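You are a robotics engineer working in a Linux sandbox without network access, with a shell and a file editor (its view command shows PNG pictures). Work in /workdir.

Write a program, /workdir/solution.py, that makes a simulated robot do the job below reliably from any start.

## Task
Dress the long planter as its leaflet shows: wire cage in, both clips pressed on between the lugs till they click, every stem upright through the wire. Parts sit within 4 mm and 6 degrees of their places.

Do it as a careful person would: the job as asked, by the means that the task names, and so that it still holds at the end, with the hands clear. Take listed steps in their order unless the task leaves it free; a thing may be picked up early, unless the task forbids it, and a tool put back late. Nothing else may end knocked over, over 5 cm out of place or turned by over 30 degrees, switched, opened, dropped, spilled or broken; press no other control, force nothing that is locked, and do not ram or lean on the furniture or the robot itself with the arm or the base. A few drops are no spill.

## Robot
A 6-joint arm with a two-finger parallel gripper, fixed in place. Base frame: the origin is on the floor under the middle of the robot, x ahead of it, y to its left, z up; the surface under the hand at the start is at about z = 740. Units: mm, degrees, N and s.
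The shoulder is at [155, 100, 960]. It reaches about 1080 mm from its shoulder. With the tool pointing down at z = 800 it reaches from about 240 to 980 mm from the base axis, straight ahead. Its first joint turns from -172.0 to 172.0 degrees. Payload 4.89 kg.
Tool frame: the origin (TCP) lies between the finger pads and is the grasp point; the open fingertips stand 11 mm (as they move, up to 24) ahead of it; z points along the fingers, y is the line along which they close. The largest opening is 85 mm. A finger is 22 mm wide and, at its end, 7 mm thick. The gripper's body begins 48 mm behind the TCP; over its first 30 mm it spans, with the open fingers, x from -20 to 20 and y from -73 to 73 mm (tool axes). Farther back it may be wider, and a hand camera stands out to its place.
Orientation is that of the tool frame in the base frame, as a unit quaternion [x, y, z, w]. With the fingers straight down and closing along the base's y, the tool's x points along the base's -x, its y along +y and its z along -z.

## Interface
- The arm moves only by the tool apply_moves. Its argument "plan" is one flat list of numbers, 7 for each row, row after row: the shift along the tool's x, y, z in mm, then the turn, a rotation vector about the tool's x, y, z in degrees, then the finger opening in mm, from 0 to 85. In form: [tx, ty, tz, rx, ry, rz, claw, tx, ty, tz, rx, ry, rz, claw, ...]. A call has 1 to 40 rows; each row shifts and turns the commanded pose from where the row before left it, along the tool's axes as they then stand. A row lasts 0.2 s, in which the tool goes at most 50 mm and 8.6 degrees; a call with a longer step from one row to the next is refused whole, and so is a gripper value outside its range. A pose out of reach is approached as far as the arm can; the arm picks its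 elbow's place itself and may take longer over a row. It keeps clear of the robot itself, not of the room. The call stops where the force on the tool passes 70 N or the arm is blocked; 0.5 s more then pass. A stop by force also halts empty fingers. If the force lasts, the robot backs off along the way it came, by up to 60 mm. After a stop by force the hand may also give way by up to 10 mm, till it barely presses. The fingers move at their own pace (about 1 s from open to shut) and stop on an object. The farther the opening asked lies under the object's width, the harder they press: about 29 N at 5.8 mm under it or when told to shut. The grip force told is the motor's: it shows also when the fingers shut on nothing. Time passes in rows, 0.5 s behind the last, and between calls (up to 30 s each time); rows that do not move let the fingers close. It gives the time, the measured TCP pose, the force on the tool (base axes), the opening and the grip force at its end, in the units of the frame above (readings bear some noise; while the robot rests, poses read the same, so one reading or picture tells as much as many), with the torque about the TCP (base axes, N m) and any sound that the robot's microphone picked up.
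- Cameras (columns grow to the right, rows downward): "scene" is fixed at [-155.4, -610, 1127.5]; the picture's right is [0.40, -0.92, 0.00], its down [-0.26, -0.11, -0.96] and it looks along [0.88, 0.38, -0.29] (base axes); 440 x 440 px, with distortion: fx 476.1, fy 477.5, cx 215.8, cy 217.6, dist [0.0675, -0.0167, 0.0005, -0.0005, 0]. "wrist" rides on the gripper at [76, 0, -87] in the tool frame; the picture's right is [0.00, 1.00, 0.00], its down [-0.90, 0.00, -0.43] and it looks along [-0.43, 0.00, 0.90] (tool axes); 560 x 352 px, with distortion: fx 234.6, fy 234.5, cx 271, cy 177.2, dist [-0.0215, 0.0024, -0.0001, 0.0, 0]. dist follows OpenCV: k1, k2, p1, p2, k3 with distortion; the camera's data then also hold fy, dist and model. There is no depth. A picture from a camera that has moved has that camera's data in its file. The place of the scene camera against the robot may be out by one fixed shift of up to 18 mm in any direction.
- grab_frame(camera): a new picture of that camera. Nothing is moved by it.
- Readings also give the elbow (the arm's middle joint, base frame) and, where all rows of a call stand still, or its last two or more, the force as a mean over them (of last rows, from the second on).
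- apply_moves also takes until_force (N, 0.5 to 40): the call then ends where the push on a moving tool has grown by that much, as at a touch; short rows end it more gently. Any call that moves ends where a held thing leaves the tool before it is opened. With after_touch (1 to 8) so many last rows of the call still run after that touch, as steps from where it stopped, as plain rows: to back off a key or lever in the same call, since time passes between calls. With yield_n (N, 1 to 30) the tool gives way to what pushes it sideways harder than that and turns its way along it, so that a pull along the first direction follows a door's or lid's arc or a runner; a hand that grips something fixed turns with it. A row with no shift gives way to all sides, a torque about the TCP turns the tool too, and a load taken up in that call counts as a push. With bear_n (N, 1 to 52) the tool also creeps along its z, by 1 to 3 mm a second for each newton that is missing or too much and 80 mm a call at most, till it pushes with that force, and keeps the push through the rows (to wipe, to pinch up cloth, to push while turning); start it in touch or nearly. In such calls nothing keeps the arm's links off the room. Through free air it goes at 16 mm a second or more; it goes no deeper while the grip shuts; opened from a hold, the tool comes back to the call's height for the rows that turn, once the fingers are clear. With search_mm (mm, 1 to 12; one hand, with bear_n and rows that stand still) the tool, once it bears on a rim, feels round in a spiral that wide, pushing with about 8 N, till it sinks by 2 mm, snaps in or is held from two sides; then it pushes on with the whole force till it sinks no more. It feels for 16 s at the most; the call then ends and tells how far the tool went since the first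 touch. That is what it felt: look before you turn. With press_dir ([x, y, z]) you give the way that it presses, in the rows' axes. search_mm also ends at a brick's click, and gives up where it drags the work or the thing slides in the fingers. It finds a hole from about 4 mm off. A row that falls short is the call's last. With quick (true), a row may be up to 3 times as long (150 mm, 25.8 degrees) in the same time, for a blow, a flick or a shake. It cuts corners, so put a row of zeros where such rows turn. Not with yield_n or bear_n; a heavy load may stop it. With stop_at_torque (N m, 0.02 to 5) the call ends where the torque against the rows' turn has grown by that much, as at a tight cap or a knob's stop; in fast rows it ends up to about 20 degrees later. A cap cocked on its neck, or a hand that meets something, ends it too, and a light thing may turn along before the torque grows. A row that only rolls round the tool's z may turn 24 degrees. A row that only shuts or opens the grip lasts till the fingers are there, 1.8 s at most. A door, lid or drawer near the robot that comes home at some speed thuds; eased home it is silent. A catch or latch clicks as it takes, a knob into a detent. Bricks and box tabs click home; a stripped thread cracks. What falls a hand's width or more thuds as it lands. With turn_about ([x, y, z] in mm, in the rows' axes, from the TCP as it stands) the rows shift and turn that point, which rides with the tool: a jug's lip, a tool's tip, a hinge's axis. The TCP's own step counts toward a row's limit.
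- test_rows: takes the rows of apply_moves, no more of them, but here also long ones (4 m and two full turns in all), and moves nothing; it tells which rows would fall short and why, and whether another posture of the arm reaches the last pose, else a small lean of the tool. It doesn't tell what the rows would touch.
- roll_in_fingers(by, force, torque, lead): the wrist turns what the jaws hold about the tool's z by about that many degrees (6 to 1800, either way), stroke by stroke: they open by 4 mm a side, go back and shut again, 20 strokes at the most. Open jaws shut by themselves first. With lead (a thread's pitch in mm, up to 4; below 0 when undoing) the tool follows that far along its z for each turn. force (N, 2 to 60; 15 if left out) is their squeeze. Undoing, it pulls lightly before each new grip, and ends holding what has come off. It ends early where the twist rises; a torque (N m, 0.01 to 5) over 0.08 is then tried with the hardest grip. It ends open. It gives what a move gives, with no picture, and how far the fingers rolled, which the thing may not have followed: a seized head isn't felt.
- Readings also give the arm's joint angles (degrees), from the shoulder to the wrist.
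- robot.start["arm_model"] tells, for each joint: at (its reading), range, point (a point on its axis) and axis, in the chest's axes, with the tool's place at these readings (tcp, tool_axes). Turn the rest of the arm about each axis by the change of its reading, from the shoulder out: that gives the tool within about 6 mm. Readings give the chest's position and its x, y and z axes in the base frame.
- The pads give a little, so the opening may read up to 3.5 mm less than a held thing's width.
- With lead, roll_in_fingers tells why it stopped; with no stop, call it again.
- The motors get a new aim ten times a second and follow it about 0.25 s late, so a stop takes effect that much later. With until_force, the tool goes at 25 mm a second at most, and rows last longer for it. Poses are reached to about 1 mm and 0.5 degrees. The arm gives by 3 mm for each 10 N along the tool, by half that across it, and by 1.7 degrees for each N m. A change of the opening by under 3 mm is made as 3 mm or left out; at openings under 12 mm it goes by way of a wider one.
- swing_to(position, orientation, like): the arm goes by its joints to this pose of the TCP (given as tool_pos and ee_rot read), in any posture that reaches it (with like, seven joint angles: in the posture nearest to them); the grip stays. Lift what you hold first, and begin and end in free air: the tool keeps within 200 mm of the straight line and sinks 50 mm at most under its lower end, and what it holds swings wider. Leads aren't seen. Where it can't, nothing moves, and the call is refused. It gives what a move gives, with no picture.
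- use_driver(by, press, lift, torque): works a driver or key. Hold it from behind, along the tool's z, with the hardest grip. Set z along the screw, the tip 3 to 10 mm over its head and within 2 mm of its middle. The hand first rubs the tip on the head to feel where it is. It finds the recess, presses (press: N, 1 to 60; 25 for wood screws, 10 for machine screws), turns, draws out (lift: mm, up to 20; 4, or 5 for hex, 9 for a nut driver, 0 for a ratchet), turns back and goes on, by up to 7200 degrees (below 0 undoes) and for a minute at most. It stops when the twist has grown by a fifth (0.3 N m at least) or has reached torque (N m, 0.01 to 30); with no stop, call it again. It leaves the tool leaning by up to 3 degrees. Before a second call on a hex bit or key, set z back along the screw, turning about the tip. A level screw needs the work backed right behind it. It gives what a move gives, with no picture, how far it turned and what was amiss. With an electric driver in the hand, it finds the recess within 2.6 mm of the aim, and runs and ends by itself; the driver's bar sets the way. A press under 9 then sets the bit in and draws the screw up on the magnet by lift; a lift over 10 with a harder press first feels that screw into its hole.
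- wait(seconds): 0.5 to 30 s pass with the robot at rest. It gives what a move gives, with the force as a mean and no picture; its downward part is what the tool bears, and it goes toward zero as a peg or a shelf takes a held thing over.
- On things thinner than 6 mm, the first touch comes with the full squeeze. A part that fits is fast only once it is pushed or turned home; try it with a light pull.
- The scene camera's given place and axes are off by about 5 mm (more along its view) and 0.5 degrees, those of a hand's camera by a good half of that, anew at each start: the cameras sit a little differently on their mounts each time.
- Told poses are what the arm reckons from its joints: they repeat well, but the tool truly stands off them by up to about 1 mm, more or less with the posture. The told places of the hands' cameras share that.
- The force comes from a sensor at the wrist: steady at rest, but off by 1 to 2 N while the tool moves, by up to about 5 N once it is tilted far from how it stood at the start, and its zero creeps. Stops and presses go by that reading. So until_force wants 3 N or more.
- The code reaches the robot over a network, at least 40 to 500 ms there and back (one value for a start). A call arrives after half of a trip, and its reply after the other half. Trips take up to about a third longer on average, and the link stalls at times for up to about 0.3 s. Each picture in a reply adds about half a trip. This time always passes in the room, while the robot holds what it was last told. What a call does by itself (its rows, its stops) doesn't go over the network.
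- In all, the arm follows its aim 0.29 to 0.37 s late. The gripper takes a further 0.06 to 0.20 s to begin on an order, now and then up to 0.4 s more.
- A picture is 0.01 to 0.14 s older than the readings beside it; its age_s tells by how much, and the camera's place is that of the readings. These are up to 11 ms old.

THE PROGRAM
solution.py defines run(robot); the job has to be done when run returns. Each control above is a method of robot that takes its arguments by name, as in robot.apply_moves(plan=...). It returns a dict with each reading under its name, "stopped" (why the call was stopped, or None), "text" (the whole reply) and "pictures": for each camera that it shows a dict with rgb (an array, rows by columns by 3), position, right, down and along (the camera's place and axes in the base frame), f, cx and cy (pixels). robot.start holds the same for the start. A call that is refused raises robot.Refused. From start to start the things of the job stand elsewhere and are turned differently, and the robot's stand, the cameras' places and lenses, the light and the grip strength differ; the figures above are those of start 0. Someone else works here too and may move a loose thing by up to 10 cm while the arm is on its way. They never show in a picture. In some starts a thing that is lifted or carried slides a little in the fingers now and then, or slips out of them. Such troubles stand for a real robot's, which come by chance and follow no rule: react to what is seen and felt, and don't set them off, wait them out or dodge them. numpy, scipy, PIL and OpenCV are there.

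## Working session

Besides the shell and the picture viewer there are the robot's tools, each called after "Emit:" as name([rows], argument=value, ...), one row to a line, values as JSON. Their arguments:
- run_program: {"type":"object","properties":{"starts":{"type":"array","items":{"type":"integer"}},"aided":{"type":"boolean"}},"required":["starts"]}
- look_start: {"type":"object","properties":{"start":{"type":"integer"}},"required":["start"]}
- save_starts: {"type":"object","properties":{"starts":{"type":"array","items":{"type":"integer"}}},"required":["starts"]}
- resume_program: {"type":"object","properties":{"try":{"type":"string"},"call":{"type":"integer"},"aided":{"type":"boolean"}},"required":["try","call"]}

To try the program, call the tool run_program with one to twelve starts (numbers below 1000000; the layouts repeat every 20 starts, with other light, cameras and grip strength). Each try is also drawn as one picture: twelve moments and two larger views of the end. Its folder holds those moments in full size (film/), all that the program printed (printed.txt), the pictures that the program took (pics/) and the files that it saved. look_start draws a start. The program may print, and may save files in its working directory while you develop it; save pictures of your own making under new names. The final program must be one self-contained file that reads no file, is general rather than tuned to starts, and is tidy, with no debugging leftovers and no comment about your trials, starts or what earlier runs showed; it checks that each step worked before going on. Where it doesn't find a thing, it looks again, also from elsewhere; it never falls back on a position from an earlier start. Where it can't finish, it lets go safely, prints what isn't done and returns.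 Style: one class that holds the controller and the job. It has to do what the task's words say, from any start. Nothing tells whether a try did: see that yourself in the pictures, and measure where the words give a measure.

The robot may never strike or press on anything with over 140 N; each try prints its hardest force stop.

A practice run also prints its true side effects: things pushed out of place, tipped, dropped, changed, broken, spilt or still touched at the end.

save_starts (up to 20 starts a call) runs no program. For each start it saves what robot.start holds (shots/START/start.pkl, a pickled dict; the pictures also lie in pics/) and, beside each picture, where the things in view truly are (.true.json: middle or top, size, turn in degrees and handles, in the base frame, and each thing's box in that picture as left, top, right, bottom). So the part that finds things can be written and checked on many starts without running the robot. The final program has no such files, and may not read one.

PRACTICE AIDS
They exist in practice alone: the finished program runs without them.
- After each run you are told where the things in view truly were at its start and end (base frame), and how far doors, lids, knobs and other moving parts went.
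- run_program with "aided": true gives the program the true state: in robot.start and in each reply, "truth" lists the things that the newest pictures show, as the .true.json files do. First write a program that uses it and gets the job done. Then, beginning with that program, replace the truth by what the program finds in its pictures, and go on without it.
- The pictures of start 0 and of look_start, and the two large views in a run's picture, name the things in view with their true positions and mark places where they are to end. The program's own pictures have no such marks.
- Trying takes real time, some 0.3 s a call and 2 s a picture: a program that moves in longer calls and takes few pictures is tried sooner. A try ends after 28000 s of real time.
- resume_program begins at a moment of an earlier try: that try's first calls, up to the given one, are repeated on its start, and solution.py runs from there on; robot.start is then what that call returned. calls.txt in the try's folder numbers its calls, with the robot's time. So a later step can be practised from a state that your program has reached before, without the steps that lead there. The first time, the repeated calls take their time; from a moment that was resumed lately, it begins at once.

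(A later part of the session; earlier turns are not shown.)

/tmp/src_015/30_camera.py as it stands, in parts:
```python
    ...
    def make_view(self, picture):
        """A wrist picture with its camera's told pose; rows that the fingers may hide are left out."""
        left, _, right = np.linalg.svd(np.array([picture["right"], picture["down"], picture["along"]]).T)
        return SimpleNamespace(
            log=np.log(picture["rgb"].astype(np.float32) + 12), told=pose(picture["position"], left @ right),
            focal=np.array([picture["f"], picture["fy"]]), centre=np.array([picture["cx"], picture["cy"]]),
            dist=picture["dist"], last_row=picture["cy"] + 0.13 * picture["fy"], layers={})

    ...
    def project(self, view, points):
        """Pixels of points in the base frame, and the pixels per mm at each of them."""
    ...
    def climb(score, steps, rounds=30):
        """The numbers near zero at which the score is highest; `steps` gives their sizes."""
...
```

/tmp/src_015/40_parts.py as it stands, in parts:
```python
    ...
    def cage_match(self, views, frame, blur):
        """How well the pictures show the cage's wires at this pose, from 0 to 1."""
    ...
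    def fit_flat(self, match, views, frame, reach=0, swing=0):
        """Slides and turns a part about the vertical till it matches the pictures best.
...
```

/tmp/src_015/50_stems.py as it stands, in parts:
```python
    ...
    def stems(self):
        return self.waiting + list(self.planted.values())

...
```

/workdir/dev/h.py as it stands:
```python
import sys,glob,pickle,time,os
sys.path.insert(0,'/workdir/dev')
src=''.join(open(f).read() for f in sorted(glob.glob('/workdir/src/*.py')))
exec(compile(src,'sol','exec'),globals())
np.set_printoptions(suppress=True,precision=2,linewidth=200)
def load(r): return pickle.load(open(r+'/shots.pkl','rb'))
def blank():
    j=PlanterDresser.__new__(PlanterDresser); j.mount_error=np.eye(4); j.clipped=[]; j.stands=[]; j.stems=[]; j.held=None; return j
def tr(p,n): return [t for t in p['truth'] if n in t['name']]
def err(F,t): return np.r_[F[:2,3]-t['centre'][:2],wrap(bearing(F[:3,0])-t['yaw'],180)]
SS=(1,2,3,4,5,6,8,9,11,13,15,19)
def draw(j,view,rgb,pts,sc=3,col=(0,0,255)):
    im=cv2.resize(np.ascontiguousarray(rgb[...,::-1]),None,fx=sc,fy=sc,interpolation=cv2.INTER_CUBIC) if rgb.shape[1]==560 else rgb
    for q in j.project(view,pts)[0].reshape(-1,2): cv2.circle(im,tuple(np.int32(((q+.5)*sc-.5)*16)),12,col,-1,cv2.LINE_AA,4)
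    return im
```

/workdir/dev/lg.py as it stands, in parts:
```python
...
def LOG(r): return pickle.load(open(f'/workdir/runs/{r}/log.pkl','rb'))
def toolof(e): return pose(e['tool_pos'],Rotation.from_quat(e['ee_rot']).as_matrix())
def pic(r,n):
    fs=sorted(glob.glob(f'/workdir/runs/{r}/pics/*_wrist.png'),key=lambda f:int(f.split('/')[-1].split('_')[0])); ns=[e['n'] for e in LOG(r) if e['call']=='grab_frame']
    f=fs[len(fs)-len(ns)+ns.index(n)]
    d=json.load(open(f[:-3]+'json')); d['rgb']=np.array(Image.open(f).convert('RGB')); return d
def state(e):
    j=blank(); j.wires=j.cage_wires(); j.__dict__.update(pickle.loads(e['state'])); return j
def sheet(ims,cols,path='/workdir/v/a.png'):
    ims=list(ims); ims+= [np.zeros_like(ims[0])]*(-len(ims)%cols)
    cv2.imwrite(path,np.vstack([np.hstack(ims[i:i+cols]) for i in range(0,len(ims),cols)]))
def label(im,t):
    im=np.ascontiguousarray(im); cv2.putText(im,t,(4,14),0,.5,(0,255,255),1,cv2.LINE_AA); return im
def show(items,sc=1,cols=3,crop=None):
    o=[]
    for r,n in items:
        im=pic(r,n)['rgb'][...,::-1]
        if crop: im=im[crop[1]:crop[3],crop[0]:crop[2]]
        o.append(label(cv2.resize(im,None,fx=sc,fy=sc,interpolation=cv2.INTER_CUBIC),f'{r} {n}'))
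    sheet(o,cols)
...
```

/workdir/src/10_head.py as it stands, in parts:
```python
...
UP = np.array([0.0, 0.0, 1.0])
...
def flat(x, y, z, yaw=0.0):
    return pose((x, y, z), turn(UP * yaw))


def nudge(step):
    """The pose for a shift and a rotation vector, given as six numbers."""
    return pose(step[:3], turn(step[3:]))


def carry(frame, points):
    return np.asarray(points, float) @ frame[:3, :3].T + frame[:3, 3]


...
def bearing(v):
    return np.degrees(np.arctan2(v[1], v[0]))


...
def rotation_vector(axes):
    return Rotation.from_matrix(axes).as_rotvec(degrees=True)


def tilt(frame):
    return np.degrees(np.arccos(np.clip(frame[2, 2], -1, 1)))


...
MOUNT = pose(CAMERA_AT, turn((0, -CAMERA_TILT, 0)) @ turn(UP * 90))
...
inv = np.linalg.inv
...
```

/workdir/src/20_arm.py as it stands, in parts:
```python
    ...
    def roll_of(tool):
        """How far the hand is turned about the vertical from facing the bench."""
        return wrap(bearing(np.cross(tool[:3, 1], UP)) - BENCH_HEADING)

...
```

```bash
cd /workdir; for s in 4 15 8; do echo == $s; sed -n '14,44p' runs/020_start$s/printed.txt | cut -c1-170; done; ls -la runs/020_start4 | head; du -sh runs/020*
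```

```text
== 4
[0.55 0.3] (0,0) 0.8 pressed 1 -0.7 [-2.8  1.6  4. ]
find planter 0.81 0.4
d 45 room 21 pre 0.72 gauge 1.5 [-0.3  0.5  0.5] [0.40 0.0] room 19 [0.1 0.8 0.3] [0.20 0.3] => d 2 [ 0.  -1.1] 3.1 True
o 45 room 20 pre 0.69 gauge 1.5 [-0.8 -0.3  0.3] [0.18 0.4] room 12 [0.1 1.  0.4] [0.18 0.5] => o 2 [-1.3  1. ] 4.6 True
o 45 room 10 pre 0.69 gauge 1.5 [ 1.2 -0.2  0.4] [0.39 0.4] room 11 [0.2 0.9 1.1] [0.19 0.2] => o 2 [ 2.5 -0.4] 4.0 True
s 45 room 20 pre 0.38 gauge 1.3 [-0.3 -0.7  0.6] [0.12 0.9] room 9 [0.2 0.  0.3] [0.28 0.3] => s 2 [-1.1 -0.5] 3.5 True
s 35 room 4 pre 0.25 gauge 1.3 [1.5 0.2 0.4] [0.35 1.0] room 5 [ 0.2  1.6 -0.1] [0.26 0.4] => s 2 [-0.1 -3.4] 1.7 True
w 45 room 21 pre 0.73 gauge 1.5 [-1.3  0.5  0.3] [0.36 0.2] room 12 [0.2 0.4 0.2] [0.24 0.2] => w 2 [0.8 2.6] 2.5 True
w 45 room 22 pre 0.72 gauge 1.5 [-1.5  0.7 -1.8] [0.25 0.7] room 1 [-0.2  0.3  0.2] [0.24 0.9] => w 2 [-0.1 -2.6] 4.9 True
w 45 room 16 pre 0.64 gauge 1.5 [-0.3 -0.7  0.2] [0.31 0.1] room 14 [ 0.1 -0.3  0.2] [0.21 0.0] => w 3 [1.6 2.8] 4.5 True
w 45 room 20 pre 0.70 gauge 1.5 [-0.8  0.   2.3] [0.23 0.5] room 1 [ 0.  -0.3  0.4] [0.19 0.4] => w 5 [ 0.1 -4.1] 7.0 False
the white stem at 22.5, -39: the stem stands askew
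[0.21 0.1] => w 5 [ 0.4 -4.1] 6.8 False
w 45 room -8 pre 0.62 gauge 1.5 [-1.2 -0.2  0.3] [0.23 0.7] room 2 [-0.7  0.4  0.7] [0.21 0.6] => w 2 [ 0.1 -1. ] 3.4 True
r 55 room 31 pre 0.50 gauge 1.7 [-0.7  0.5  0.4] [0.08 0.9] find planter 0.56 0.3
gauge 1.8 [-0.  -0.  -0.3] [0.08 0.5] room 5 [-1.  -0.7  0.6] [0.12 0.5] => r 5 [-4.1  3.4] 6.4 False
the red stem at -67.5, 39: the stem stands askew
[0.15 0.3] => r 5 [-3.7  2.5] 6.0 False
r 48 room 4 pre 0.16 gauge 1.7 [-2.5  0.2 -0.1] [0.09 1.1] room 5 [0.3 0.8 0.4] [0.18 0.9] => r 5 [-3.3  3.6] 7.0 False
the red stem at -67.5, 39: the stem stands askew
[0.11 0.3] => r 5 [-3.7  3. ] 6.8 False
r 55 room 2 pre 0.40 gauge 1.7 [-2.8  0.2 -0.3] [0.09 1.3] room 4 [-0.5 -1.  -0.1] [0.17 0.9] => r 5 [-3.6  2.9] 5.8 False
the red stem at -67.5, 39: the stem stands askew
[0.17 0.1] => r 5 [-3.8  1.9] 6.0 False
r 48 room 4 pre 0.55 gauge 1.6 [-2.3 -0.  -0.5] [0.10 1.1] room 6 [ 0.9  0.3 -0. ] [0.19 0.9] => r 3 [-1.2  3.3] 4.1 False
the red stem at -67.5, 39: the stem stands askew
r 55 room 64 pre 0.69 gauge 1.8 [-1.2 -1.   0.1] [0.23 0.6] room 6 [-0.1  0.3  0.7] [0.16 0.4] => r 5 [1.4 3.4] 1.8 False
the red stem at 67.5, 39: the stem stands askew
[0.16 0.1] => r 3 [1.5 1.8] 2.5 True
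r 55 room 31 pre 0.72 gauge 1.8 [-1.8  0.3  0.4] [0.15 0.8] room 6 [ 0.5  0.6 -0. ] [0.13 0.8] => r 3 [-1.3 -2.2] 4.6 True
r 55 room 47 pre 0.71 gauge 1.8 [-1.2 -0.5  0.4] [0.24 0.8] room 10 [-0.5  0.6  0.2] [0.17 0.6] => r 2 [-0.9 -1.7] 4.3 True
== 15
[0.63 0.3] (0,0) 1.0 pressed 1 -1.6 [-4.   1.7  3.6]
find planter 0.84 0.1
d 45 room 25 pre 0.51 gauge 1.6 [-0.3 -0.5  0.6] [0.37 0.4] room 18 [-0.2  0.9  0.5] [0.22 0.7] => d 2 [ 0.4 -1.9] 2.5 True
o 45 room 21 pre 0.67 gauge 1.6 [ 0.3 -0.   0.5] [0.43 0.9] room 11 [-1.2 -0.4  0.7] [0.23 0.8] => o 2 [-0.2  0.3] 4.1 True
o 35 room 6 pre 0.71 gauge 1.6 [-0.3 -0.8  0.6] [0.14 1.9] room 7 [ 0.1 -0.2  0.8] [0.19 1.8] => o 2 [-2.  -1.3] 3.4 True
s 45 room 21 pre 0.43 gauge 1.5 [-0.3 -1.   0.3] [0.38 0.3] room 9 [-0.2 -0.1  0.3] [0.22 0.5] => s 2 [-0.8  2.6] 4.7 True
s 35 room 4 pre 0.32 gauge 1.4 [-0.5  0.5  0.6] [0.23 0.6] room 6 [-0.6 -0.1  0.1] [0.31 1.2] => s 2 [-0.2 -2.5] 2.2 True
w 45 room 19 pre 0.68 gauge 1.7 [-1.3 -0.3  0.2] [0.22 1.9] room 13 [0.6 0.3 0.6] [0.18 2.6] => w 2 [-1.9  2.5] 4.8 True
w 45 room 20 pre 0.62 gauge 1.7 [-1.8 -0.7  0.2] [0.30 2.5] room 6 [0.4 1.  1.1] [0.24 0.8] => w 2 [ 0.1 -2.5] 2.8 True
w 45 room 21 pre 0.77 gauge 1.7 [-3.  -0.7  0.2] [0.15 2.1] room 13 [ 0.6 -0.1  0.2] [0.17 2.0] => w 5 [-2.5 -0.1] 5.5 False
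the white stem at -22.5, 39: the stem stands askew
[0.14 1.5] => w 2 [-1.8 -0.7] 4.9 True
w 45 room 22 pre 0.74 gauge 1.7 [-2.  -1.   0.5] [0.25 1.5] room 2 [-0.   0.8  0.3] [0.15 0.4] => w 4 [ 0.4 -1.6] 4.2 True
r 55 room 20 pre 0.68 gauge 1.8 [-1.3 -0.7  0.2] [0.24 0.9] room 6 [-0.2 -1.6 19.4] gauge 1.8 [-3.   0.3 -0.7] [0.31 0.9] room 6 [ 0.4 -1.8 19.6] gauge 1.8 [-1.   0.3 -0.
r 55 room 51 pre 0.68 gauge 1.5 [-0.5 -0.5  0.2] [0.33 0.3] room 6 [ 0.  -0.6  0.3] [0.20 0.7] => r 3 [1.2 2. ] 2.1 True
r 55 room 31 pre 0.29 gauge 1.6 [-0.2 -0.5  0.6] [0.10 1.2] room 5 [0.3 0.4 0.4] [0.17 1.3] => r 2 [-3.2  0.6] 3.9 True
r 55 room 53 pre 0.71 gauge 1.6 [ 0.5 -0.7  0.5] [0.27 1.4] room 4 [0.3 0.4 0.4] [0.16 0.7] => r 5 [ 1.3 -1.4] 2.4 True
stems doosswwwwrrr
stems doosswwwwrrr
the red stem at -67.5, -39: no red stem is to be found
stems doosswwwwrrr
stems doosswwwwrrr
the red stem at -67.5, -39: no red stem is to be found
stems doosswwwwrrr
stems doosswwwwrrr
the red stem at -67.5, -39: no red stem is to be found
stems doosswwwwrrr
stems doosswwwwrrr
the red stem at -67.5, -39: no red stem is to be found
[0.15 0.3] => d 5 [-2.5 -4.2] 7.7 False
d 45 room -8 pre 0.08 gap 14.7
== 8
[0.39 0.6] (0,0) 7.3 pressed 1 -2.4 [-7.1  3.4 23.1]
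find planter 0.80 0.8
d 45 room 21 pre 0.68 gauge 1.2 [-0.2 -0.8  0.3] [0.30 0.7] room 19 [-0.3 -0.2  0.5] [0.12 0.5] => d 2 [ 0.2 -2. ] 2.1 True
o 45 room 20 pre 0.51 gauge 1.2 [0.  0.2 0.5] [0.24 0.9] room 13 [0.5 0.2 0. ] [0.14 0.9] => o 5 [1.4 1.9] 5.4 False
the orange stem at 45, 0: the stem stands askew
[0.14 0.3] => o 5 [2.2 2.5] 5.7 False
o 45 room 10 pre 0.27 gauge 1.2 [-2.  -1.  -0.1] [0.24 0.6] room 12 [0.4 0.  0.6] [0.14 0.7] => o 5 [1.5 2.4] 5.5 False
the orange stem at 45, 0: the stem stands askew
[0.14 0.2] => o 5 [1.9 2.7] 5.8 False
o 45 room 10 pre 0.31 gauge 1.2 [-2.2 -1.  -0.1] [0.23 0.6] room 12 [-0.5  0.  -0. ] [0.14 0.7] => o 5 [1.1 3.2] 6.1 False
the orange stem at 45, 0: the stem stands askew
[0.14 0.2] => o 5 [1.9 3.4] 6.3 False
o 45 room 10 pre 0.35 gauge 1.2 [-2.3 -0.7 -0.4] [0.23 0.7] room 12 [ 1.6 -0.   0.4] [0.14 0.7] => o 5 [1.7 1.7] 5.4 False
the orange stem at 45, 0: the stem stands askew
o 45 room 10 pre 0.62 gauge 1.2 [-0.3 -1.2  0.5] [0.10 0.8] room 9 [ 0.3 -0.2  0.7] [0.11 0.5] => o 5 [-2.8 -1.6] 5.3 False
the orange stem at -45, 0: the stem stands askew
[0.09 0.7] => o 5 [-3.  -1.1] 5.3 False
o 35 room 5 pre 0.52 gauge 1.0 [-2.3  0.2  0.1] [0.10 0.3] room 10 [0.5 0.6 0.4] [0.10 0.6] => o 2 [-2.6 -0.4] 5.0 True
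s 45 room 21 pre 0.30 gauge 1.0 [-0.5  0.3 -2.9] [0.22 0.9] room 12 [-0.6  0.4  5.3] gauge 1.0 [-1.2  0.3 -5.6] [0.19 0.3] room 12 [ 0.5  0.4 -0.1] [0.16 0.6] => s 4 [ 1.
s 35 room 4 pre 0.24 gauge 0.9 [-2.5 -1.   0.9] [0.21 1.3] room 6 [-0.7 -0.4  0.9] [0.19 0.8] => s 5 [-1.6 -2.6] 4.5 True
w 45 room 20 pre 0.30 gauge 1.2 [-3.5 -1.5 -3.7] [0.14 0.7] room 13 [-0.2 -0.6  1.9] [0.13 0.8] => w 5 [-3.7  2.4] 5.9 False
the white stem at 22.5, 39: the stem stands askew
[0.13 0.2] => w 5 [-3.9  3.1] 6.1 False
w 45 room 13 pre 0.54 gauge 1.2 [-4.5 -1.8  0.2] [0.14 1.0] room 12 [0.  0.  0.2] [0.12 0.9] => w 5 [-4.3  2.5] 6.2 False
the white stem at 22.5, 39: the stem stands askew
[0.13 0.0] => w 5 [-4.1  2.9] 6.3 False
w 45 room 13 pre 0.55 gauge 1.2 [-3.7 -0.5 -1.5] [0.13 1.0] room 12 [ 0.2 -1.  79.9] gauge 1.2 [ 8.5  0.2 -6.7] [0.12 0.3] room 12 [0.  0.6 0.6] [0.13 1.0] => w 5 [-4.8  
the white stem at 22.5, 39: the stem stands askew
[0.12 0.2] => w 5 [-4.7  4.2] 7.3 False
w 45 room 12 pre 0.39 gauge 1.2 [-4.8 -1.2  0.2] [0.14 0.5] room 13 [1.2 0.  0.3] [0.11 0.5] => w 2 [-2.4  0.9] 5.0 True
w 45 room 20 pre 0.43 gauge 1.2 [-1.8 -0.7  0.4] [0.18 1.2] room 3 [ 1.   2.  13.2] gauge 1.1 [-1.5  0.3 -3.1] [0.19 0.1] room 2 [ 0.4  1.1 10.6] gauge 1.2 [0.3 0.2 0.2] 
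total 31336
drwxr-xr-x  4 agent agent     4096 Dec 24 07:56 .
drwxr-xr-x 50 agent agent     4096 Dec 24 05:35 ..
-rw-r--r--  1 agent agent   121522 Jan  1  1970 calls.txt
drwxr-xr-x  2 agent agent     4096 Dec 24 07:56 film
-rw-r--r--  1 agent agent  1278072 Jan  1  1970 film.png
-rw-r--r--  1 agent agent 30444026 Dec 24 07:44 log.pkl
drwxr-xr-x  2 agent agent   135168 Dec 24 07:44 pics
-rw-r--r--  1 agent agent    16163 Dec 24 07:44 printed.txt
-rw-r--r--  1 agent agent    67011 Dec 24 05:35 solution.py
15M	runs/020_start0
597M	runs/020_start15
574M	runs/020_start4
1.4G	runs/020_start8
```

```bash
cd /workdir && cat > dev/pl.py <<'E'
exec(open('/workdir/dev/lg.py').read())
HC={'dahlia':100,'orange':87.5,'sprig':100,'white':73,'red':67.5}
def near(e,kind,pt):
    c=[t for t in (e['truth'] or []) if kind in t['name']]
    if not c: return None
    t=min(c,key=lambda t:np.linalg.norm(np.array(t['centre'])-pt))
    return t if np.linalg.norm(np.array(t['centre'])-pt)<22 else None
def f2(v): return '(%4.1f,%4.1f)'%tuple(v[:2])
def table(r,most=999):
    L=LOG(r); cnt=0
    for i,e in enumerate(L):
        if e['where'].startswith('grip<set_stem'):
            j=state(e); a=L[i-1]; S=toolof(a)@j.held.hold; k=state(L[i+1]); st=k.stems[-1]; R=j.cage[:3,:3]
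            c0=carry(S,UP*HC[st.kind]); t0=near(a,st.kind,c0); t1=near(e,st.kind,c0)
            m=i+2
            while m<len(L)-1 and 'stands_well' in L[m]['where'] and not (m>i+3 and L[m]['where'].count('<')!=L[m]['where'].count('<')): 
                m+=1
                if m>i+4 and L[m]['call']!='grab_frame' and len(pickle.loads(L[m]['state'])['stems']) and np.abs(state(L[m]).cage-k.cage).max()>0: break
            q=state(L[m]); s2=[s for s in q.stems if s.cell==st.cell]
            t2=near(L[i+1],st.kind,c0); cg=tr(a,'cage')
            o='%4d %s %-11s side%4d rel%s z%.1f'%(e['n'],st.kind[0],'%g,%g'%st.cell,bearing(S[:3,0]@R),f2((inv(j.cage)@S)[:2,3]-st.cell),(inv(j.cage)@S)[2,3])
            if t0: o+=' dC%s t%d'%(f2((t0['centre']-c0)@R),t0['tilt'])
            if t2: o+=' |C%s t%d'%(f2(carry(inv(j.cage),t2['centre'])[:2]-st.cell),t2['tilt'])
            if s2: P=inv(j.cage)@s2[0].pose; o+=' |meas F%s C%s t%.1f'%(f2(P[:2,3]-st.cell),f2(carry(P,UP*HC[st.kind])[:2]-st.cell),tilt(P))
            if cg: o+=' cage%s'%f2(carry(inv(j.cage),cg[0]['centre']))
            print(o); cnt+=1
            if cnt>=most: break
if sys.argv[0].endswith('pl.py'):
    for r in sys.argv[2:]: print(r); table(r,int(sys.argv[1]))
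E
python3 dev/pl.py 18 020_start4 020_start15 020_start8
```

```text
020_start4
 103 d 0,0         side -76 rel( 0.1,-0.7) z0.3 dC( 0.4,-0.4) t1 |C(-0.1,-6.9) t3 |meas F(-0.3,-1.1) C(-0.4,-6.4) t3.1 cage( 0.3,-0.2)
 128 o -45,0       side 161 rel( 0.1,-0.5) z0.4 dC(-1.0, 0.8) t2 |C( 0.3,-5.9) t5 |meas F(-1.4, 1.4) C( 0.4,-5.5) t4.6 cage( 0.5, 0.1)
 153 o 45,0        side -14 rel( 0.2,-0.6) z1.1 dC( 1.9, 1.2) t1 |C( 0.1,-5.1) t4 |meas F( 2.4,-0.3) C(-0.5,-5.6) t4.0 cage( 0.6, 0.0)
 178 s -90,0       side-164 rel( 0.2,-1.5) z0.3 dC( 1.5, 1.3) t1 |C( 4.2,-4.7) t3 |meas F(-1.1,-0.3) C( 1.5,-5.9) t3.5 cage( 0.1,-0.8)
 205 s 90,0        side -74 rel( 0.2, 0.1) z-0.1 dC(-1.8, 1.3) t1 |C( 0.1,-5.8) t3 |meas F( 0.3,-3.4) C( 1.8,-6.0) t1.7 cage( 0.9, 0.1)
 230 w -22.5,39    side  35 rel( 0.2, 1.9) z0.2 dC(-0.0,-0.2) t2 |C(-0.3, 4.8) t3 |meas F( 0.8, 2.9) C(-1.0, 5.4) t2.5 cage( 0.4, 0.1)
 255 w -22.5,-39   side-104 rel(-0.2,-1.2) z0.2 dC( 0.9,-0.1) t1 |C(-2.3, 3.1) t5 |meas F(-0.5,-3.3) C(-2.7, 2.5) t4.9 cage( 0.3,-0.7)
 280 w 22.5,39     side  33 rel( 0.1, 1.2) z0.2 dC( 0.1, 0.6) t1 |C(-4.1, 1.6) t5 |meas F( 1.7, 2.8) C(-4.0, 1.7) t4.5 cage( 0.6, 0.1)
 307 w 22.5,-39    side -76 rel( 0.0,-1.8) z0.4 dC( 0.6,-0.3) t1 |C( 0.0, 4.8) t6 |meas F( 0.1,-4.5) C( 0.1, 4.3) t7.0 cage( 0.6,-0.4)
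 346 w 22.5,-39    side -76 rel(-0.7,-1.1) z0.7 dC( 1.2, 0.3) t1 |C(-0.6,-4.3) t3 |meas F(-0.1,-1.8) C(-1.8,-5.8) t3.4 cage( 0.5,-0.6)
 380 r -67.5,39    side 177 rel(-1.0, 0.8) z0.6 dC(-0.6, 0.1) t2 |C( 3.5,-0.2) t6 |meas F(-3.9, 3.0) C( 2.8,-0.4) t6.4 cage(-0.2,-0.7)
 417 r -67.5,39    side 173 rel( 0.3, 2.3) z0.4 dC(-0.1, 0.7) t2 |C( 3.9,-2.6) t7 |meas F(-2.6, 3.6) C( 3.7,-1.8) t7.0 cage( 0.0,-1.4)
 454 r -67.5,39    side 177 rel(-0.5, 0.5) z-0.1 dC(-0.4, 0.6) t2 |C( 4.1, 1.3) t6 |meas F(-3.2, 2.3) C( 3.5, 1.9) t5.8 cage( 0.7,-0.7)
 491 r -67.5,39    side 171 rel( 0.9, 1.8) z-0.0 dC(-0.4, 0.4) t1 |C( 3.8, 1.5) t4 |meas F(-1.0, 3.2) C( 3.6, 1.8) t4.1 cage(-0.0,-1.0)
 518 r 67.5,39     side   5 rel(-0.1, 1.8) z0.7 dC( 1.4, 0.3) t2 |C( 0.3, 4.2) t3 |meas F( 1.6, 3.5) C(-0.0, 4.9) t1.8 cage( 0.7, 0.3)
 555 r -67.5,-39   side-112 rel( 0.5,-0.9) z-0.0 dC(-0.4,-0.7) t1 |C( 3.6,-3.0) t4 |meas F(-1.2,-3.0) C( 4.2,-2.7) t4.6 cage( 0.5,-0.8)
 583 r 67.5,-39    side -84 rel(-0.5,-0.9) z0.2 dC( 0.3,-1.0) t1 |C( 4.3,-2.7) t4 |meas F(-0.6,-2.3) C( 4.4,-2.9) t4.3 cage( 1.1,-0.3)
 998 s -90,0       side-116 rel(-0.5,-0.8) z0.8 dC( 1.5, 2.3) t2 |C( 2.0,-3.7) t3 |meas F(-3.1,-0.7) C( 1.1,-5.8) t3.8 cage( 0.2,-0.4)
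020_start15
 103 d 0,0         side -93 rel(-0.2,-0.6) z0.5 dC( 0.1,-0.8) t1 |C(-0.3,-5.9) t2 |meas F( 0.1,-1.3) C(-1.3,-5.4) t2.5 cage( 0.8,-1.0)
 128 o 45,0        side  35 rel(-1.2,-1.9) z0.7 dC( 1.6, 1.2) t2 |C( 1.3,-5.8) t4 |meas F(-0.9, 0.4) C( 0.5,-5.7) t4.1 cage( 0.6,-0.9)
 153 o -45,0       side 150 rel( 0.1,-1.7) z0.8 dC(-0.7,-0.7) t2 |C( 1.7,-5.1) t3 |meas F(-2.3,-0.0) C( 1.2,-4.0) t3.4 cage( 0.4, 0.7)
 178 s 90,0        side  53 rel(-0.2,-1.6) z0.3 dC( 0.4,-1.0) t2 |C( 1.0,-9.4) t5 |meas F(-0.7, 1.2) C( 0.5,-6.8) t4.7 cage( 0.9,-0.9)
 203 s -90,0       side-103 rel(-0.6,-1.6) z0.1 dC( 1.2, 2.2) t1 |C( 2.5,-3.5) t2 |meas F(-0.1,-1.8) C( 0.8,-5.6) t2.2 cage( 0.8, 0.1)
 228 w 22.5,39     side 142 rel( 0.6, 1.8) z0.6 dC( 0.4,-0.9) t1 |C( 5.5, 2.7) t5 |meas F(-1.9, 2.5) C( 4.0, 3.8) t4.8 cage( 1.0, 0.8)
 253 w 22.5,-39    side -76 rel( 0.4,-0.5) z1.1 dC( 0.2,-0.4) t1 |C(-2.3,-2.8) t3 |meas F(-0.1,-3.2) C(-3.6,-2.5) t2.8 cage( 1.1,-1.7)
 278 w -22.5,39    side 146 rel( 0.6, 1.4) z0.2 dC( 0.5,-0.7) t2 |C( 5.4, 3.2) t6 |meas F(-2.8, 1.6) C( 3.8, 3.8) t5.5 cage( 0.8, 1.0)
 313 w -22.5,-39   side-131 rel(-0.0,-0.7) z0.3 dC( 0.6, 0.3) t1 |C( 2.6, 3.6) t5 |meas F( 0.7,-2.2) C( 0.8, 3.1) t4.2 cage( 0.8,-0.9)
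 394 r 67.5,39     side   4 rel( 0.0, 0.9) z0.3 dC( 1.0,-0.1) t1 |C( 0.3, 3.2) t2 |meas F( 0.8, 2.2) C(-0.5, 4.3) t2.1 cage( 1.7,-0.6)
 421 r -67.5,39    side 176 rel( 0.3, 1.9) z0.4 dC(-0.9,-0.6) t2 |C( 1.3, 3.0) t5 |meas F(-2.1,-0.0) C( 0.5, 3.8) t3.9 cage( 1.9, 0.0)
 446 r 67.5,-39    side -66 rel( 0.3,-1.1) z0.4 dC( 0.9,-0.2) t2 |C( 0.1,-5.3) t3 |meas F( 1.4,-2.4) C(-0.7,-4.3) t2.4 cage( 1.8,-1.5)
 864 o -45,0       side-136 rel( 0.4,-0.5) z0.6 dC( 2.7, 0.8) t3 |C(-2.5,-5.5) t7 |meas F( 4.1, 5.3) C(-2.8,-4.0) t7.5 cage( 1.3,-0.0)
 910 o -45,0       side-142 rel( 0.8,-1.7) z0.0 dC( 1.3, 0.3) t3 |C(-1.2,-5.9) t7 |meas F( 5.6, 2.6) C(-1.3,-4.9) t6.7 cage( 1.8,-1.5)
 956 o -45,0       side-142 rel( 0.1,-1.0) z0.5 dC( 0.4,-0.6) t2 |C(-3.2,-5.4) t6 |meas F( 2.0, 2.3) C(-4.3,-4.0) t5.8 cage( 0.4,-1.6)
1266 s -90,0       side 174 rel( 0.2,-1.1) z0.1 dC( 1.5, 1.8) t1 |C( 3.4,-4.4) t3 |meas F(-1.8,-1.1) C( 1.8,-5.4) t3.2 cage( 1.7,-0.0)
1297 w 22.5,39     side  46 rel(-0.5, 1.4) z2.1 dC( 0.1,-0.4) t0 |C( 4.8,-3.5) t7 |meas F(-2.9, 4.5) C( 3.6,-3.5) t8.1 cage( 0.6,-1.2)
1371 w 22.5,-39    side -71 rel( 0.4,-1.7) z0.3 dC( 0.2,-0.6) t1 |C( 0.5,-5.3) t2 |meas F( 1.0,-2.5) C( 0.1,-5.4) t2.4 cage( 1.1,-1.3)
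020_start8
 115 d 0,0         side -98 rel(-0.3,-1.7) z0.5 dC( 0.4,-2.6) t1 |C(-0.0,-5.7) t2 |meas F(-0.3,-2.1) C(-1.6,-5.5) t2.1 cage( 0.1,-0.7)
 140 o 45,0        side  25 rel( 0.5,-1.3) z0.0 dC( 2.4, 1.8) t2 |C( 0.0,-4.8) t5 |meas F( 0.7, 2.3) C(-1.8,-5.6) t5.4 cage(-0.0, 0.1)
 177 o 45,0        side  25 rel( 0.4,-1.5) z0.6 dC( 2.1, 1.9) t2 |C(-0.8,-5.8) t5 |meas F( 0.8, 2.3) C(-1.7,-5.8) t5.5 cage(-0.1,-0.3)
 214 o 45,0        side  23 rel(-0.5,-1.5) z-0.0 dC( 1.7, 1.8) t2 |C(-0.7,-5.5) t6 |meas F( 0.6, 3.3) C(-2.0,-5.6) t6.1 cage( 0.1, 0.2)
 251 o 45,0        side  24 rel( 1.6,-1.5) z0.4 dC( 1.1, 1.3) t2 |C(-0.6,-5.3) t5 |meas F( 1.3, 2.0) C(-1.7,-5.6) t5.4 cage( 0.1, 0.2)
 282 o -45,0       side-165 rel( 0.3,-1.7) z0.7 dC(-0.7,-1.3) t1 |C( 6.8,-3.7) t5 |meas F(-3.0,-1.9) C( 5.0,-2.5) t5.3 cage( 0.3,-1.1)
 319 o -45,0       side-166 rel( 0.5,-0.9) z0.4 dC( 0.8, 0.2) t2 |C( 5.4,-3.9) t5 |meas F(-3.1,-0.4) C( 4.2,-2.6) t5.0 cage(-0.3,-0.5)
 356 s 90,0        side -68 rel( 0.5,-1.1) z-0.1 dC(-1.5, 6.1) t3 |C(-5.2, 6.3) t5 |meas F( 1.8,-0.6) C(-4.0, 5.1) t4.7 cage( 1.1,-0.0)
 387 s -90,0       side-100 rel(-0.7,-1.9) z0.9 dC(-0.5, 2.8) t0 |C( 4.9,-0.6) t4 |meas F(-1.9,-3.3) C( 6.0,-3.6) t4.5 cage(-0.5,-1.0)
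 424 w 22.5,39     side 131 rel(-0.2, 0.9) z1.9 dC(-0.3, 0.2) t2 |C( 4.6, 2.8) t6 |meas F(-3.8, 3.3) C( 3.7, 3.0) t5.9 cage( 0.2, 0.4)
 461 w 22.5,39     side 131 rel( 0.0, 1.5) z0.2 dC(-0.1, 0.2) t2 |C( 4.3, 2.9) t6 |meas F(-4.5, 3.4) C( 3.4, 2.8) t6.2 cage( 0.6, 1.1)
 507 w 22.5,39     side 141 rel( 0.0, 2.1) z0.6 dC( 1.0,-1.0) t3 |C( 4.8, 0.6) t7 |meas F(-5.0, 4.7) C( 3.6, 1.2) t7.3 cage( 0.7, 1.1)
 544 w 22.5,39     side 131 rel( 1.2, 1.5) z0.3 dC(-0.0, 0.4) t1 |C( 4.8, 1.8) t5 |meas F(-2.5, 1.5) C( 3.8, 2.2) t5.0 cage( 0.8, 0.7)
1370 r 67.5,39     side  11 rel(-0.9, 1.9) z0.1 dC( 1.1, 1.3) t2 |C(-3.6, 3.1) t6 cage( 1.0, 1.3)
2617 o 45,0        side -90 rel( 0.7,-0.8) z1.2 dC( 0.4,-0.9) t1 |C( 5.9, 4.7) t8 |meas F(-0.7,-5.6) C( 4.8, 4.5) t7.5 cage( 0.5,-0.6)
2653 o 45,0        side -92 rel(-0.3,-1.5) z0.6 dC( 0.9, 3.9) t1 |C( 0.8, 7.0) t7 |meas F( 1.5,-4.2) C(-0.1, 6.7) t7.3 cage( 0.8,-0.6)
2981 s 90,0        side-100 rel( 0.9,-1.9) z0.4 dC(-0.5, 2.3) t1 |C(-0.5, 9.9) t8 |meas F( 2.7,-1.6) C( 0.6, 7.2) t5.2 cage( 1.5,-0.6)
3025 s -90,0       side -23 rel(-0.7,-1.8) z2.2 dC(-1.7,-0.2) t1 |C(-6.7,-4.1) t4 |meas F( 2.1,-2.7) C(-5.3,-3.9) t4.3 cage( 0.6,-0.0)
```

```bash
cd /workdir && cat > dev/t22.py <<'E'
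exec(open('/workdir/dev/lg.py').read())
@functools.cache
def PICS(r):
    fs=sorted(glob.glob(f'/workdir/runs/{r}/pics/*_wrist.png'),key=lambda f:int(f.split('/')[-1].split('_')[0])); ns=[e['n'] for e in LOG(r) if e['call']=='grab_frame']
    return dict(zip(ns,fs[len(fs)-len(ns):])),len(fs),len(ns)
for r in sys.argv[1:]:
    L=LOG(r); P,a,b=PICS(r); print(r,a,b); D={}
    for i,e in enumerate(L[:900]):
        if e['call']=='grab_frame' and L[i-1]['tool_pos']:
            d=json.load(open(P[e['n']][:-3]+'json')); T=toolof(L[i-1]); C=T@MOUNT
            R=np.array([d['right'],d['down'],d['along']]).T
            D.setdefault(e['where'].split('<')[1],[]).append(np.r_[(np.array(d['position'])-T[:3,3])@T[:3,:3],rotation_vector(C[:3,:3].T@R),d.get('age_s',0)])
    for k,v in D.items(): print('  %-14s'%k,len(v),np.mean(v,0),np.std(v,0))
    print('  mount err',np.r_[state(L[50]).mount_error[:3,3],rotation_vector(state(L[50]).mount_error[:3,:3])])
E
python3 dev/t22.py 020_start4 020_start15 020_start8; python3 dev/lg.py d 020_start8 126 142
```

```text
020_start4 2070 2069
  look           132 [ 75.65  -0.12 -87.21  -0.     0.03  -0.06   0.03] [0.32 0.47 0.25 0.07 0.07 0.05 0.01]
  pick_up        3 [ 75.58  -0.02 -87.42  -0.03  -0.05  -0.06   0.04] [0.15 0.22 0.28 0.02 0.05 0.05 0.01]
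  set_cage       1 [ 75.77   0.35 -87.32  -0.02  -0.07  -0.02   0.02] [0. 0. 0. 0. 0. 0. 0.]
  set_clip       2 [ 76.16  -0.01 -87.5   -0.04   0.08  -0.04   0.03] [0.12 0.46 0.02 0.04 0.07 0.02 0.  ]
  measure_stem   124 [ 75.77  -0.12 -87.2    0.     0.05  -0.05   0.03] [0.42 0.48 0.28 0.07 0.05 0.05 0.01]
  take_stem      18 [ 75.6    0.22 -86.93  -0.04   0.04  -0.03   0.03] [0.38 0.3  0.34 0.06 0.05 0.04 0.01]
  gauge_stem     21 [ 75.35  -0.15 -86.67  -0.03   0.03  -0.09   0.03] [0.19 0.17 0.2  0.05 0.06 0.04 0.01]
  set_stem       21 [ 75.55   0.04 -86.95   0.02   0.04  -0.04   0.03] [0.31 0.49 0.37 0.06 0.04 0.05 0.01]
  mount err [ 3.03  0.07 -1.54  0.15  0.14  0.07]
020_start15 2046 2045
  look           167 [ 75.76   0.34 -87.28  -0.01   0.01   0.01   0.03] [0.42 0.43 0.32 0.05 0.06 0.05 0.01]
  pick_up        3 [ 75.77   0.5  -87.    -0.04   0.07   0.05   0.03] [0.09 0.08 0.12 0.01 0.06 0.02 0.01]
  set_cage       1 [ 75.65   0.53 -87.05  -0.05   0.04  -0.1    0.04] [0. 0. 0. 0. 0. 0. 0.]
  set_clip       2 [ 76.02   0.08 -87.09  -0.01  -0.04   0.02   0.04] [0.52 0.63 0.14 0.05 0.05 0.02 0.  ]
  measure_stem   103 [ 75.81   0.33 -87.34  -0.02  -0.     0.01   0.03] [0.47 0.45 0.32 0.05 0.05 0.04 0.01]
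  take_stem      20 [ 75.8    0.63 -87.17  -0.03   0.01   0.02   0.03] [0.32 0.29 0.38 0.05 0.05 0.04 0.01]
  gauge_stem     19 [ 75.52   0.59 -86.95  -0.05   0.     0.01   0.03] [0.16 0.14 0.17 0.05 0.05 0.03 0.01]
  set_stem       19 [ 75.78   0.08 -87.06   0.04   0.01  -0.01   0.03] [0.44 0.57 0.43 0.06 0.06 0.04 0.01]
  mount err [ 1.28  0.78 -1.43  0.3  -0.12 -0.1 ]
020_start8 5265 5264
  look           128 [ 75.64   0.14 -87.23  -0.04   0.07  -0.03   0.04] [0.37 0.42 0.28 0.07 0.08 0.06 0.01]
  pick_up        3 [ 75.74   0.24 -87.2   -0.11   0.07  -0.04   0.03] [0.12 0.05 0.15 0.06 0.03 0.04 0.01]
  set_cage       1 [ 75.83   0.32 -87.    -0.1    0.04  -0.07   0.04] [0. 0. 0. 0. 0. 0. 0.]
  set_clip       2 [ 76.2    0.03 -87.17   0.03  -0.01  -0.09   0.02] [0.06 0.74 0.09 0.05 0.04 0.02 0.  ]
  measure_stem   113 [ 75.59   0.24 -87.09  -0.06   0.07  -0.01   0.04] [0.35 0.46 0.25 0.06 0.08 0.06 0.01]
  take_stem      16 [ 75.92   0.24 -87.21  -0.01   0.06  -0.01   0.03] [0.43 0.61 0.32 0.06 0.11 0.09 0.01]
  gauge_stem     27 [ 75.4    0.36 -86.84  -0.1    0.08   0.01   0.03] [0.15 0.19 0.18 0.05 0.05 0.04 0.01]
  set_stem       27 [ 75.74   0.24 -86.91  -0.04   0.07  -0.     0.03] [0.43 0.34 0.45 0.08 0.06 0.06 0.01]
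  mount err [-3.49 -0.39 -8.83  0.02  0.19 -0.15]
126 feel<take_stem<plant<persist<dress     uvz  575.4  490.4  911.5 r -13 s 43 F[ 1  0 -1] g14.8  
127 snap<take_stem<plant<persist<dress    
128 feel<take_stem<plant<persist<dress     uvz  602.1  485.3  880.4 r -13 s 43 F[1 1 0] g14.8  
129 grip<take_stem<plant<persist<dress     uvz  602.5  486.0  880.2 r -13 s 43 F[0 0 0] g5.0  
130 take_stem<plant<persist<dress          uvz  605.4  481.7  970.5 r -13 s 43 F[ 0  0 -1] g5.0  
131 travel<gauge_stem<set_stem<plant<persi uvz  473.3  228.3  895.0 r   0 s 45 F[ 1  1 -1] g5.0  
132 feel<gauge_stem<set_stem<plant<persist uvz  473.1  228.4  881.0 r   1 s 45 F[ 1  1 -1] g5.0  
133 feel<gauge_stem<set_stem<plant<persist uvz  473.3  228.5  873.9 r   1 s 45 F[1 0 0] g5.0 stopped in row 16: the force on the tool changed by as much  
134 gauge_stem<set_stem<plant<persist<dres uvz  473.1  228.5  883.9 r   1 s 45 F[ 1  2 -2] g5.0  
135 snap<gauge_stem<set_stem<plant<persist
136 travel<set_stem<plant<persist<dress    uvz  692.3  151.9  969.5 r 124 s 46 F[ 0 -1  1] g5.0  
137 snap<set_stem<plant<persist<dress     
138 feel<set_stem<plant<persist<dress      uvz  685.6  155.1  883.9 r 125 s 45 F[ 0 -1  0] g5.0  
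139 feel<set_stem<plant<persist<dress      uvz  685.9  155.0  880.0 r 125 s 44 F[0 0 1] g5.0  
140 grip<set_stem<plant<persist<dress      uvz  685.8  155.0  880.0 r 125 s 44 F[0 0 0] g14.8  
141 set_stem<plant<persist<dress           uvz  713.0  114.4  990.6 r 125 s 44 F[0 0 0] g14.8  
142 travel<measure_stem<stands_well<plant< uvz  606.1  101.3  989.5 r  45 s 32 F[ 0  0 -2] g14.8  
```

```bash
cd /workdir && python3 - <<'E'
s=open('dev/lg.py').read()
a=s.index('def pic(r,n):'); b=s.index('def state(e)')
s=s[:a]+'''@functools.cache
def PICS(r):
    fs=sorted(glob.glob(f'/workdir/runs/{r}/pics/*_wrist.png'),key=lambda f:int(f.split('/')[-1].split('_')[0])); ns=[e['n'] for e in LOG(r) if e['call']=='grab_frame']
    return dict(zip(ns,fs[len(fs)-len(ns):]))
def pic(r,n):
    f=PICS(r)[n]
    d=json.load(open(f[:-3]+'json')); d['rgb']=np.array(Image.open(f).convert('RGB')); return d
'''+s[b:]
open('dev/lg.py','w').write(s)
E
cat > dev/t23.py <<'E'
exec(open('/workdir/dev/lg.py').read())
def me(M): return np.r_[M[:3,3],rotation_vector(M[:3,:3])]
r=sys.argv[1]; L=LOG(r); top=int(sys.argv[2])
j=state(L[90]); print(r,'online',me(j.mount_error))
G=[e for e in L[:top] if e['call']=='grab_frame']
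cal=[e for e in G if 'learn_camera' in e['where'] and 'sightings' not in e['where']]
first=[e['n'] for e in L if 'stands_well' in e['where'] or 'set_stem' in e['where']][0]
inp=[e for e in G if e['n']>=first and (e['where'].startswith('snap<set_stem') or 'stands_well' in e['where'])]
inp=[e for e in inp if e['where'].startswith('snap<set_stem')][:12]+[e for e in inp if 'stands_well' in e['where']][:14]
V1=[j.make_view(pic(r,e['n'])) for e in cal]; V2=[j.make_view(pic(r,e['n'])) for e in inp]
S=state(L[cal[-1]['n']+1]).spare; C=j.cage
x=np.r_[me(j.mount_error),np.zeros(8)]
def sc(x,blur,w=(1,1)):
    j.mount_error=nudge(x[:6]); return 100*(w[0]*j.cage_match(V1,S@flat(*x[6:10]),blur)+w[1]*j.cage_match(V2,C@flat(*x[10:]),blur))
print(len(V1),len(V2),'%.1f %.1f'%(sc(x,.7,(1,0)),sc(x,.7,(0,1))))
for blur in (1.2,.7,.7):
    x=x+j.climb(lambda s:sc(x+s,blur,(1,2)),(1,1,1,.25,.25,.25,1,1,1,.5,1,1,1,.5),40); print(x,'%.1f %.1f'%(sc(x,.7,(1,0)),sc(x,.7,(0,1))),flush=True)
C=C@flat(*x[10:]); S=S@flat(*x[6:10])
print('truth-est cage',carry(inv(C),tr(L[first],'cage')[0]['centre']),'spare',carry(inv(S),tr(L[0],'cage')[0]['centre']))
for e,v in list(zip(cal,V1))+list(zip(inp,V2)):
    B=S if e in cal else C
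    F,s=j.fit_flat(j.cage_match,[v],B); print('%d r%d %.2f %s'%(e['n'],j.roll_of(v.told@inv(MOUNT)),s,(inv(B)@F)[:2,3].round(1)),end='; ')
E
(python3 dev/t23.py 020_start8 560 > /tmp/a.txt & python3 dev/t23.py 020_start15 450 > /tmp/b.txt; wait); cat /tmp/a.txt; echo; cat /tmp/b.txt
```

```text
020_start8 online [-3.49 -0.39 -8.83  0.02  0.19 -0.15]
5 26 28.9 15.3
[-4.   -1.57 -8.61 -0.18  0.24 -0.14  0.17  0.03 -0.2   0.05  0.78  0.07  0.23  0.01] 28.7 16.2
[-3.89 -1.6  -8.58 -0.19  0.23 -0.13  0.1   0.02 -0.26  0.02  0.66  0.02  0.18 -0.04] 28.8 16.2
[-3.89 -1.61 -8.58 -0.19  0.23 -0.13  0.1   0.02 -0.25  0.02  0.66  0.02  0.18 -0.05] 28.8 16.2
truth-est cage [ 0.09 -0.23 50.32] spare [-0.15 -0.7  50.17]
4 r0 0.29 [ 0.2 -0.1]; 6 r0 0.24 [ 0.3 -0. ]; 8 r-89 0.30 [-0.1 -0.2]; 10 r0 0.32 [-0.3  0.2]; 12 r90 0.30 [-0.   0.1]; 112 r1 0.32 [0.1 0.2]; 137 r124 0.24 [ 0.3 -0.1]; 174 r125 0.24 [0.4 0.3]; 211 r123 0.23 [ 0.2 -0.2]; 248 r124 0.23 [ 0.2 -0.2]; 279 r-64 0.10 [-0.4 -0.1]; 316 r-66 0.10 [ 0.1 -0. ]; 343 r26 0.21 [-0.3 -0. ]; 353 r30 0.19 [-0.5 -0.2]; 384 r0 0.22 [0.6 0.5]; 421 r-129 0.14 [-0.2 -0.3]; 458 r-128 0.14 [ 0.2 -0.4]; 118 r44 0.17 [-0.5  0.2]; 120 r-44 0.09 [ 0.  -0.7]; 143 r45 0.15 [-0.3  0. ]; 145 r-44 0.13 [-0.4 -0.5]; 147 r-30 0.13 [-0.3  0.1]; 149 r59 0.15 [-0.4 -0.2]; 151 r-14 0.16 [-0.3 -0. ]; 153 r-29 0.13 [-0.2  0.1]; 155 r59 0.15 [ 0.4 -0.3]; 157 r30 0.16 [-0.  -0.1]; 159 r-44 0.12 [-0.3 -0.7]; 161 r75 0.13 [ 0.1 -0.2]; 180 r45 0.15 [-0.4 -0. ]; 182 r-44 0.12 [-0.4 -0.8]; 
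020_start15 online [ 1.28  0.78 -1.43  0.3  -0.12 -0.1 ]
5 26 49.8 23.2
[ 1.27  0.9  -1.05  0.35 -0.1  -0.18  0.08  0.02 -0.    0.12  0.38  0.33  0.56  0.4 ] 49.7 23.7
[ 1.87  1.03 -1.11  0.36 -0.19 -0.23 -0.02 -0.   -0.03  0.1   0.09  0.1   0.42  0.21] 49.8 24.1
[ 1.88  1.03 -1.11  0.36 -0.19 -0.23 -0.02 -0.   -0.03  0.1   0.09  0.1   0.42  0.21] 49.8 24.1
truth-est cage [ 0.81 -0.72 50.08] spare [ 0.74 -0.83 49.77]
4 r0 0.51 [-0.2  0.1]; 6 r0 0.46 [ 0.  -0.2]; 8 r-89 0.51 [0. 0.]; 10 r0 0.49 [-0.1  0.1]; 12 r89 0.53 [ 0.1 -0.1]; 100 r0 0.38 [-0.   0.1]; 125 r130 0.43 [0.5 0.2]; 150 r-115 0.15 [ 0.3 -1.3]; 175 r147 0.38 [0.1 0.2]; 200 r-9 0.23 [-0.1 -0.8]; 225 r-122 0.22 [-0.1 -1.3]; 250 r18 0.31 [-0.3  0.5]; 275 r-119 0.15 [-0.2 -1.5]; 310 r-36 0.27 [-0.1  0. ]; 340 r108 0.25 [-0.3 -0.1]; 349 r100 0.31 [ 0.6 -0.3]; 358 r102 0.28 [1.3 0.1]; 106 r44 0.29 [-0.6  0.6]; 108 r-44 0.18 [-0.2 -1.2]; 131 r44 0.27 [-0.5  0.5]; 133 r-45 0.23 [-0.6 -0.7]; 156 r-44 0.13 [-0.  -1.2]; 158 r44 0.30 [0.1 0.6]; 181 r-30 0.26 [-0.2  0.1]; 183 r-119 0.23 [ 0.1 -0.9]; 206 r60 0.37 [-0.   0.7]; 208 r149 0.29 [ 0.2 -0.2]; 231 r-89 0.12 [0.1 1.6]; 233 r0 0.27 [-0.1 -0.1]; 256 r75 0.22 [-0.4  0.2]; 258 r135 0.26 [-0.3  0.1]; 
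```

```bash
cd /workdir && cat > dev/t24.py <<'E'
exec(open('/workdir/dev/lg.py').read())
ims=[]
for r in ('020_start4','020_start15','020_start8'):
    L=LOG(r); G=[i for i,e in enumerate(L) if e['where'].startswith('snap<gauge_stem')]
    for i in (G[0],G[1],G[5],G[10],G[12]):
        p=pic(r,L[i]['n']); j=state(L[i+1]); v=j.make_view(p); S=toolof(L[i-1])@j.held.hold
        c=j.project(v,S[:3,3])[0]; x,y=np.int32(c); im=p['rgb'][y-25:y+25,x-15:x+15,::-1]
        im=cv2.resize(np.ascontiguousarray(im),None,fx=7,fy=7,interpolation=cv2.INTER_NEAREST)
        q=((c-(x-15,y-25)+.5)*7).astype(int); cv2.line(im,(q[0]-60,q[1]),(q[0]-35,q[1]),(0,0,255),1); cv2.line(im,(q[0],q[1]-60),(q[0],q[1]-35),(0,0,255),1)
        ims.append(label(im,'%s %d %.2f'%(r[-2:],L[i]['n'],j.project(v,S[:3,3])[1][0])))
sheet(ims,5)
E
python3 dev/t24.py; python3 - <<'E'
exec(open('/workdir/dev/lg.py').read())
show([('020_start8',135),('020_start4',123)],1.2,2); os.rename('/workdir/v/a.png','/workdir/v/b.png')
E
python3 dev/t24.py
```

```text
(no output)
```

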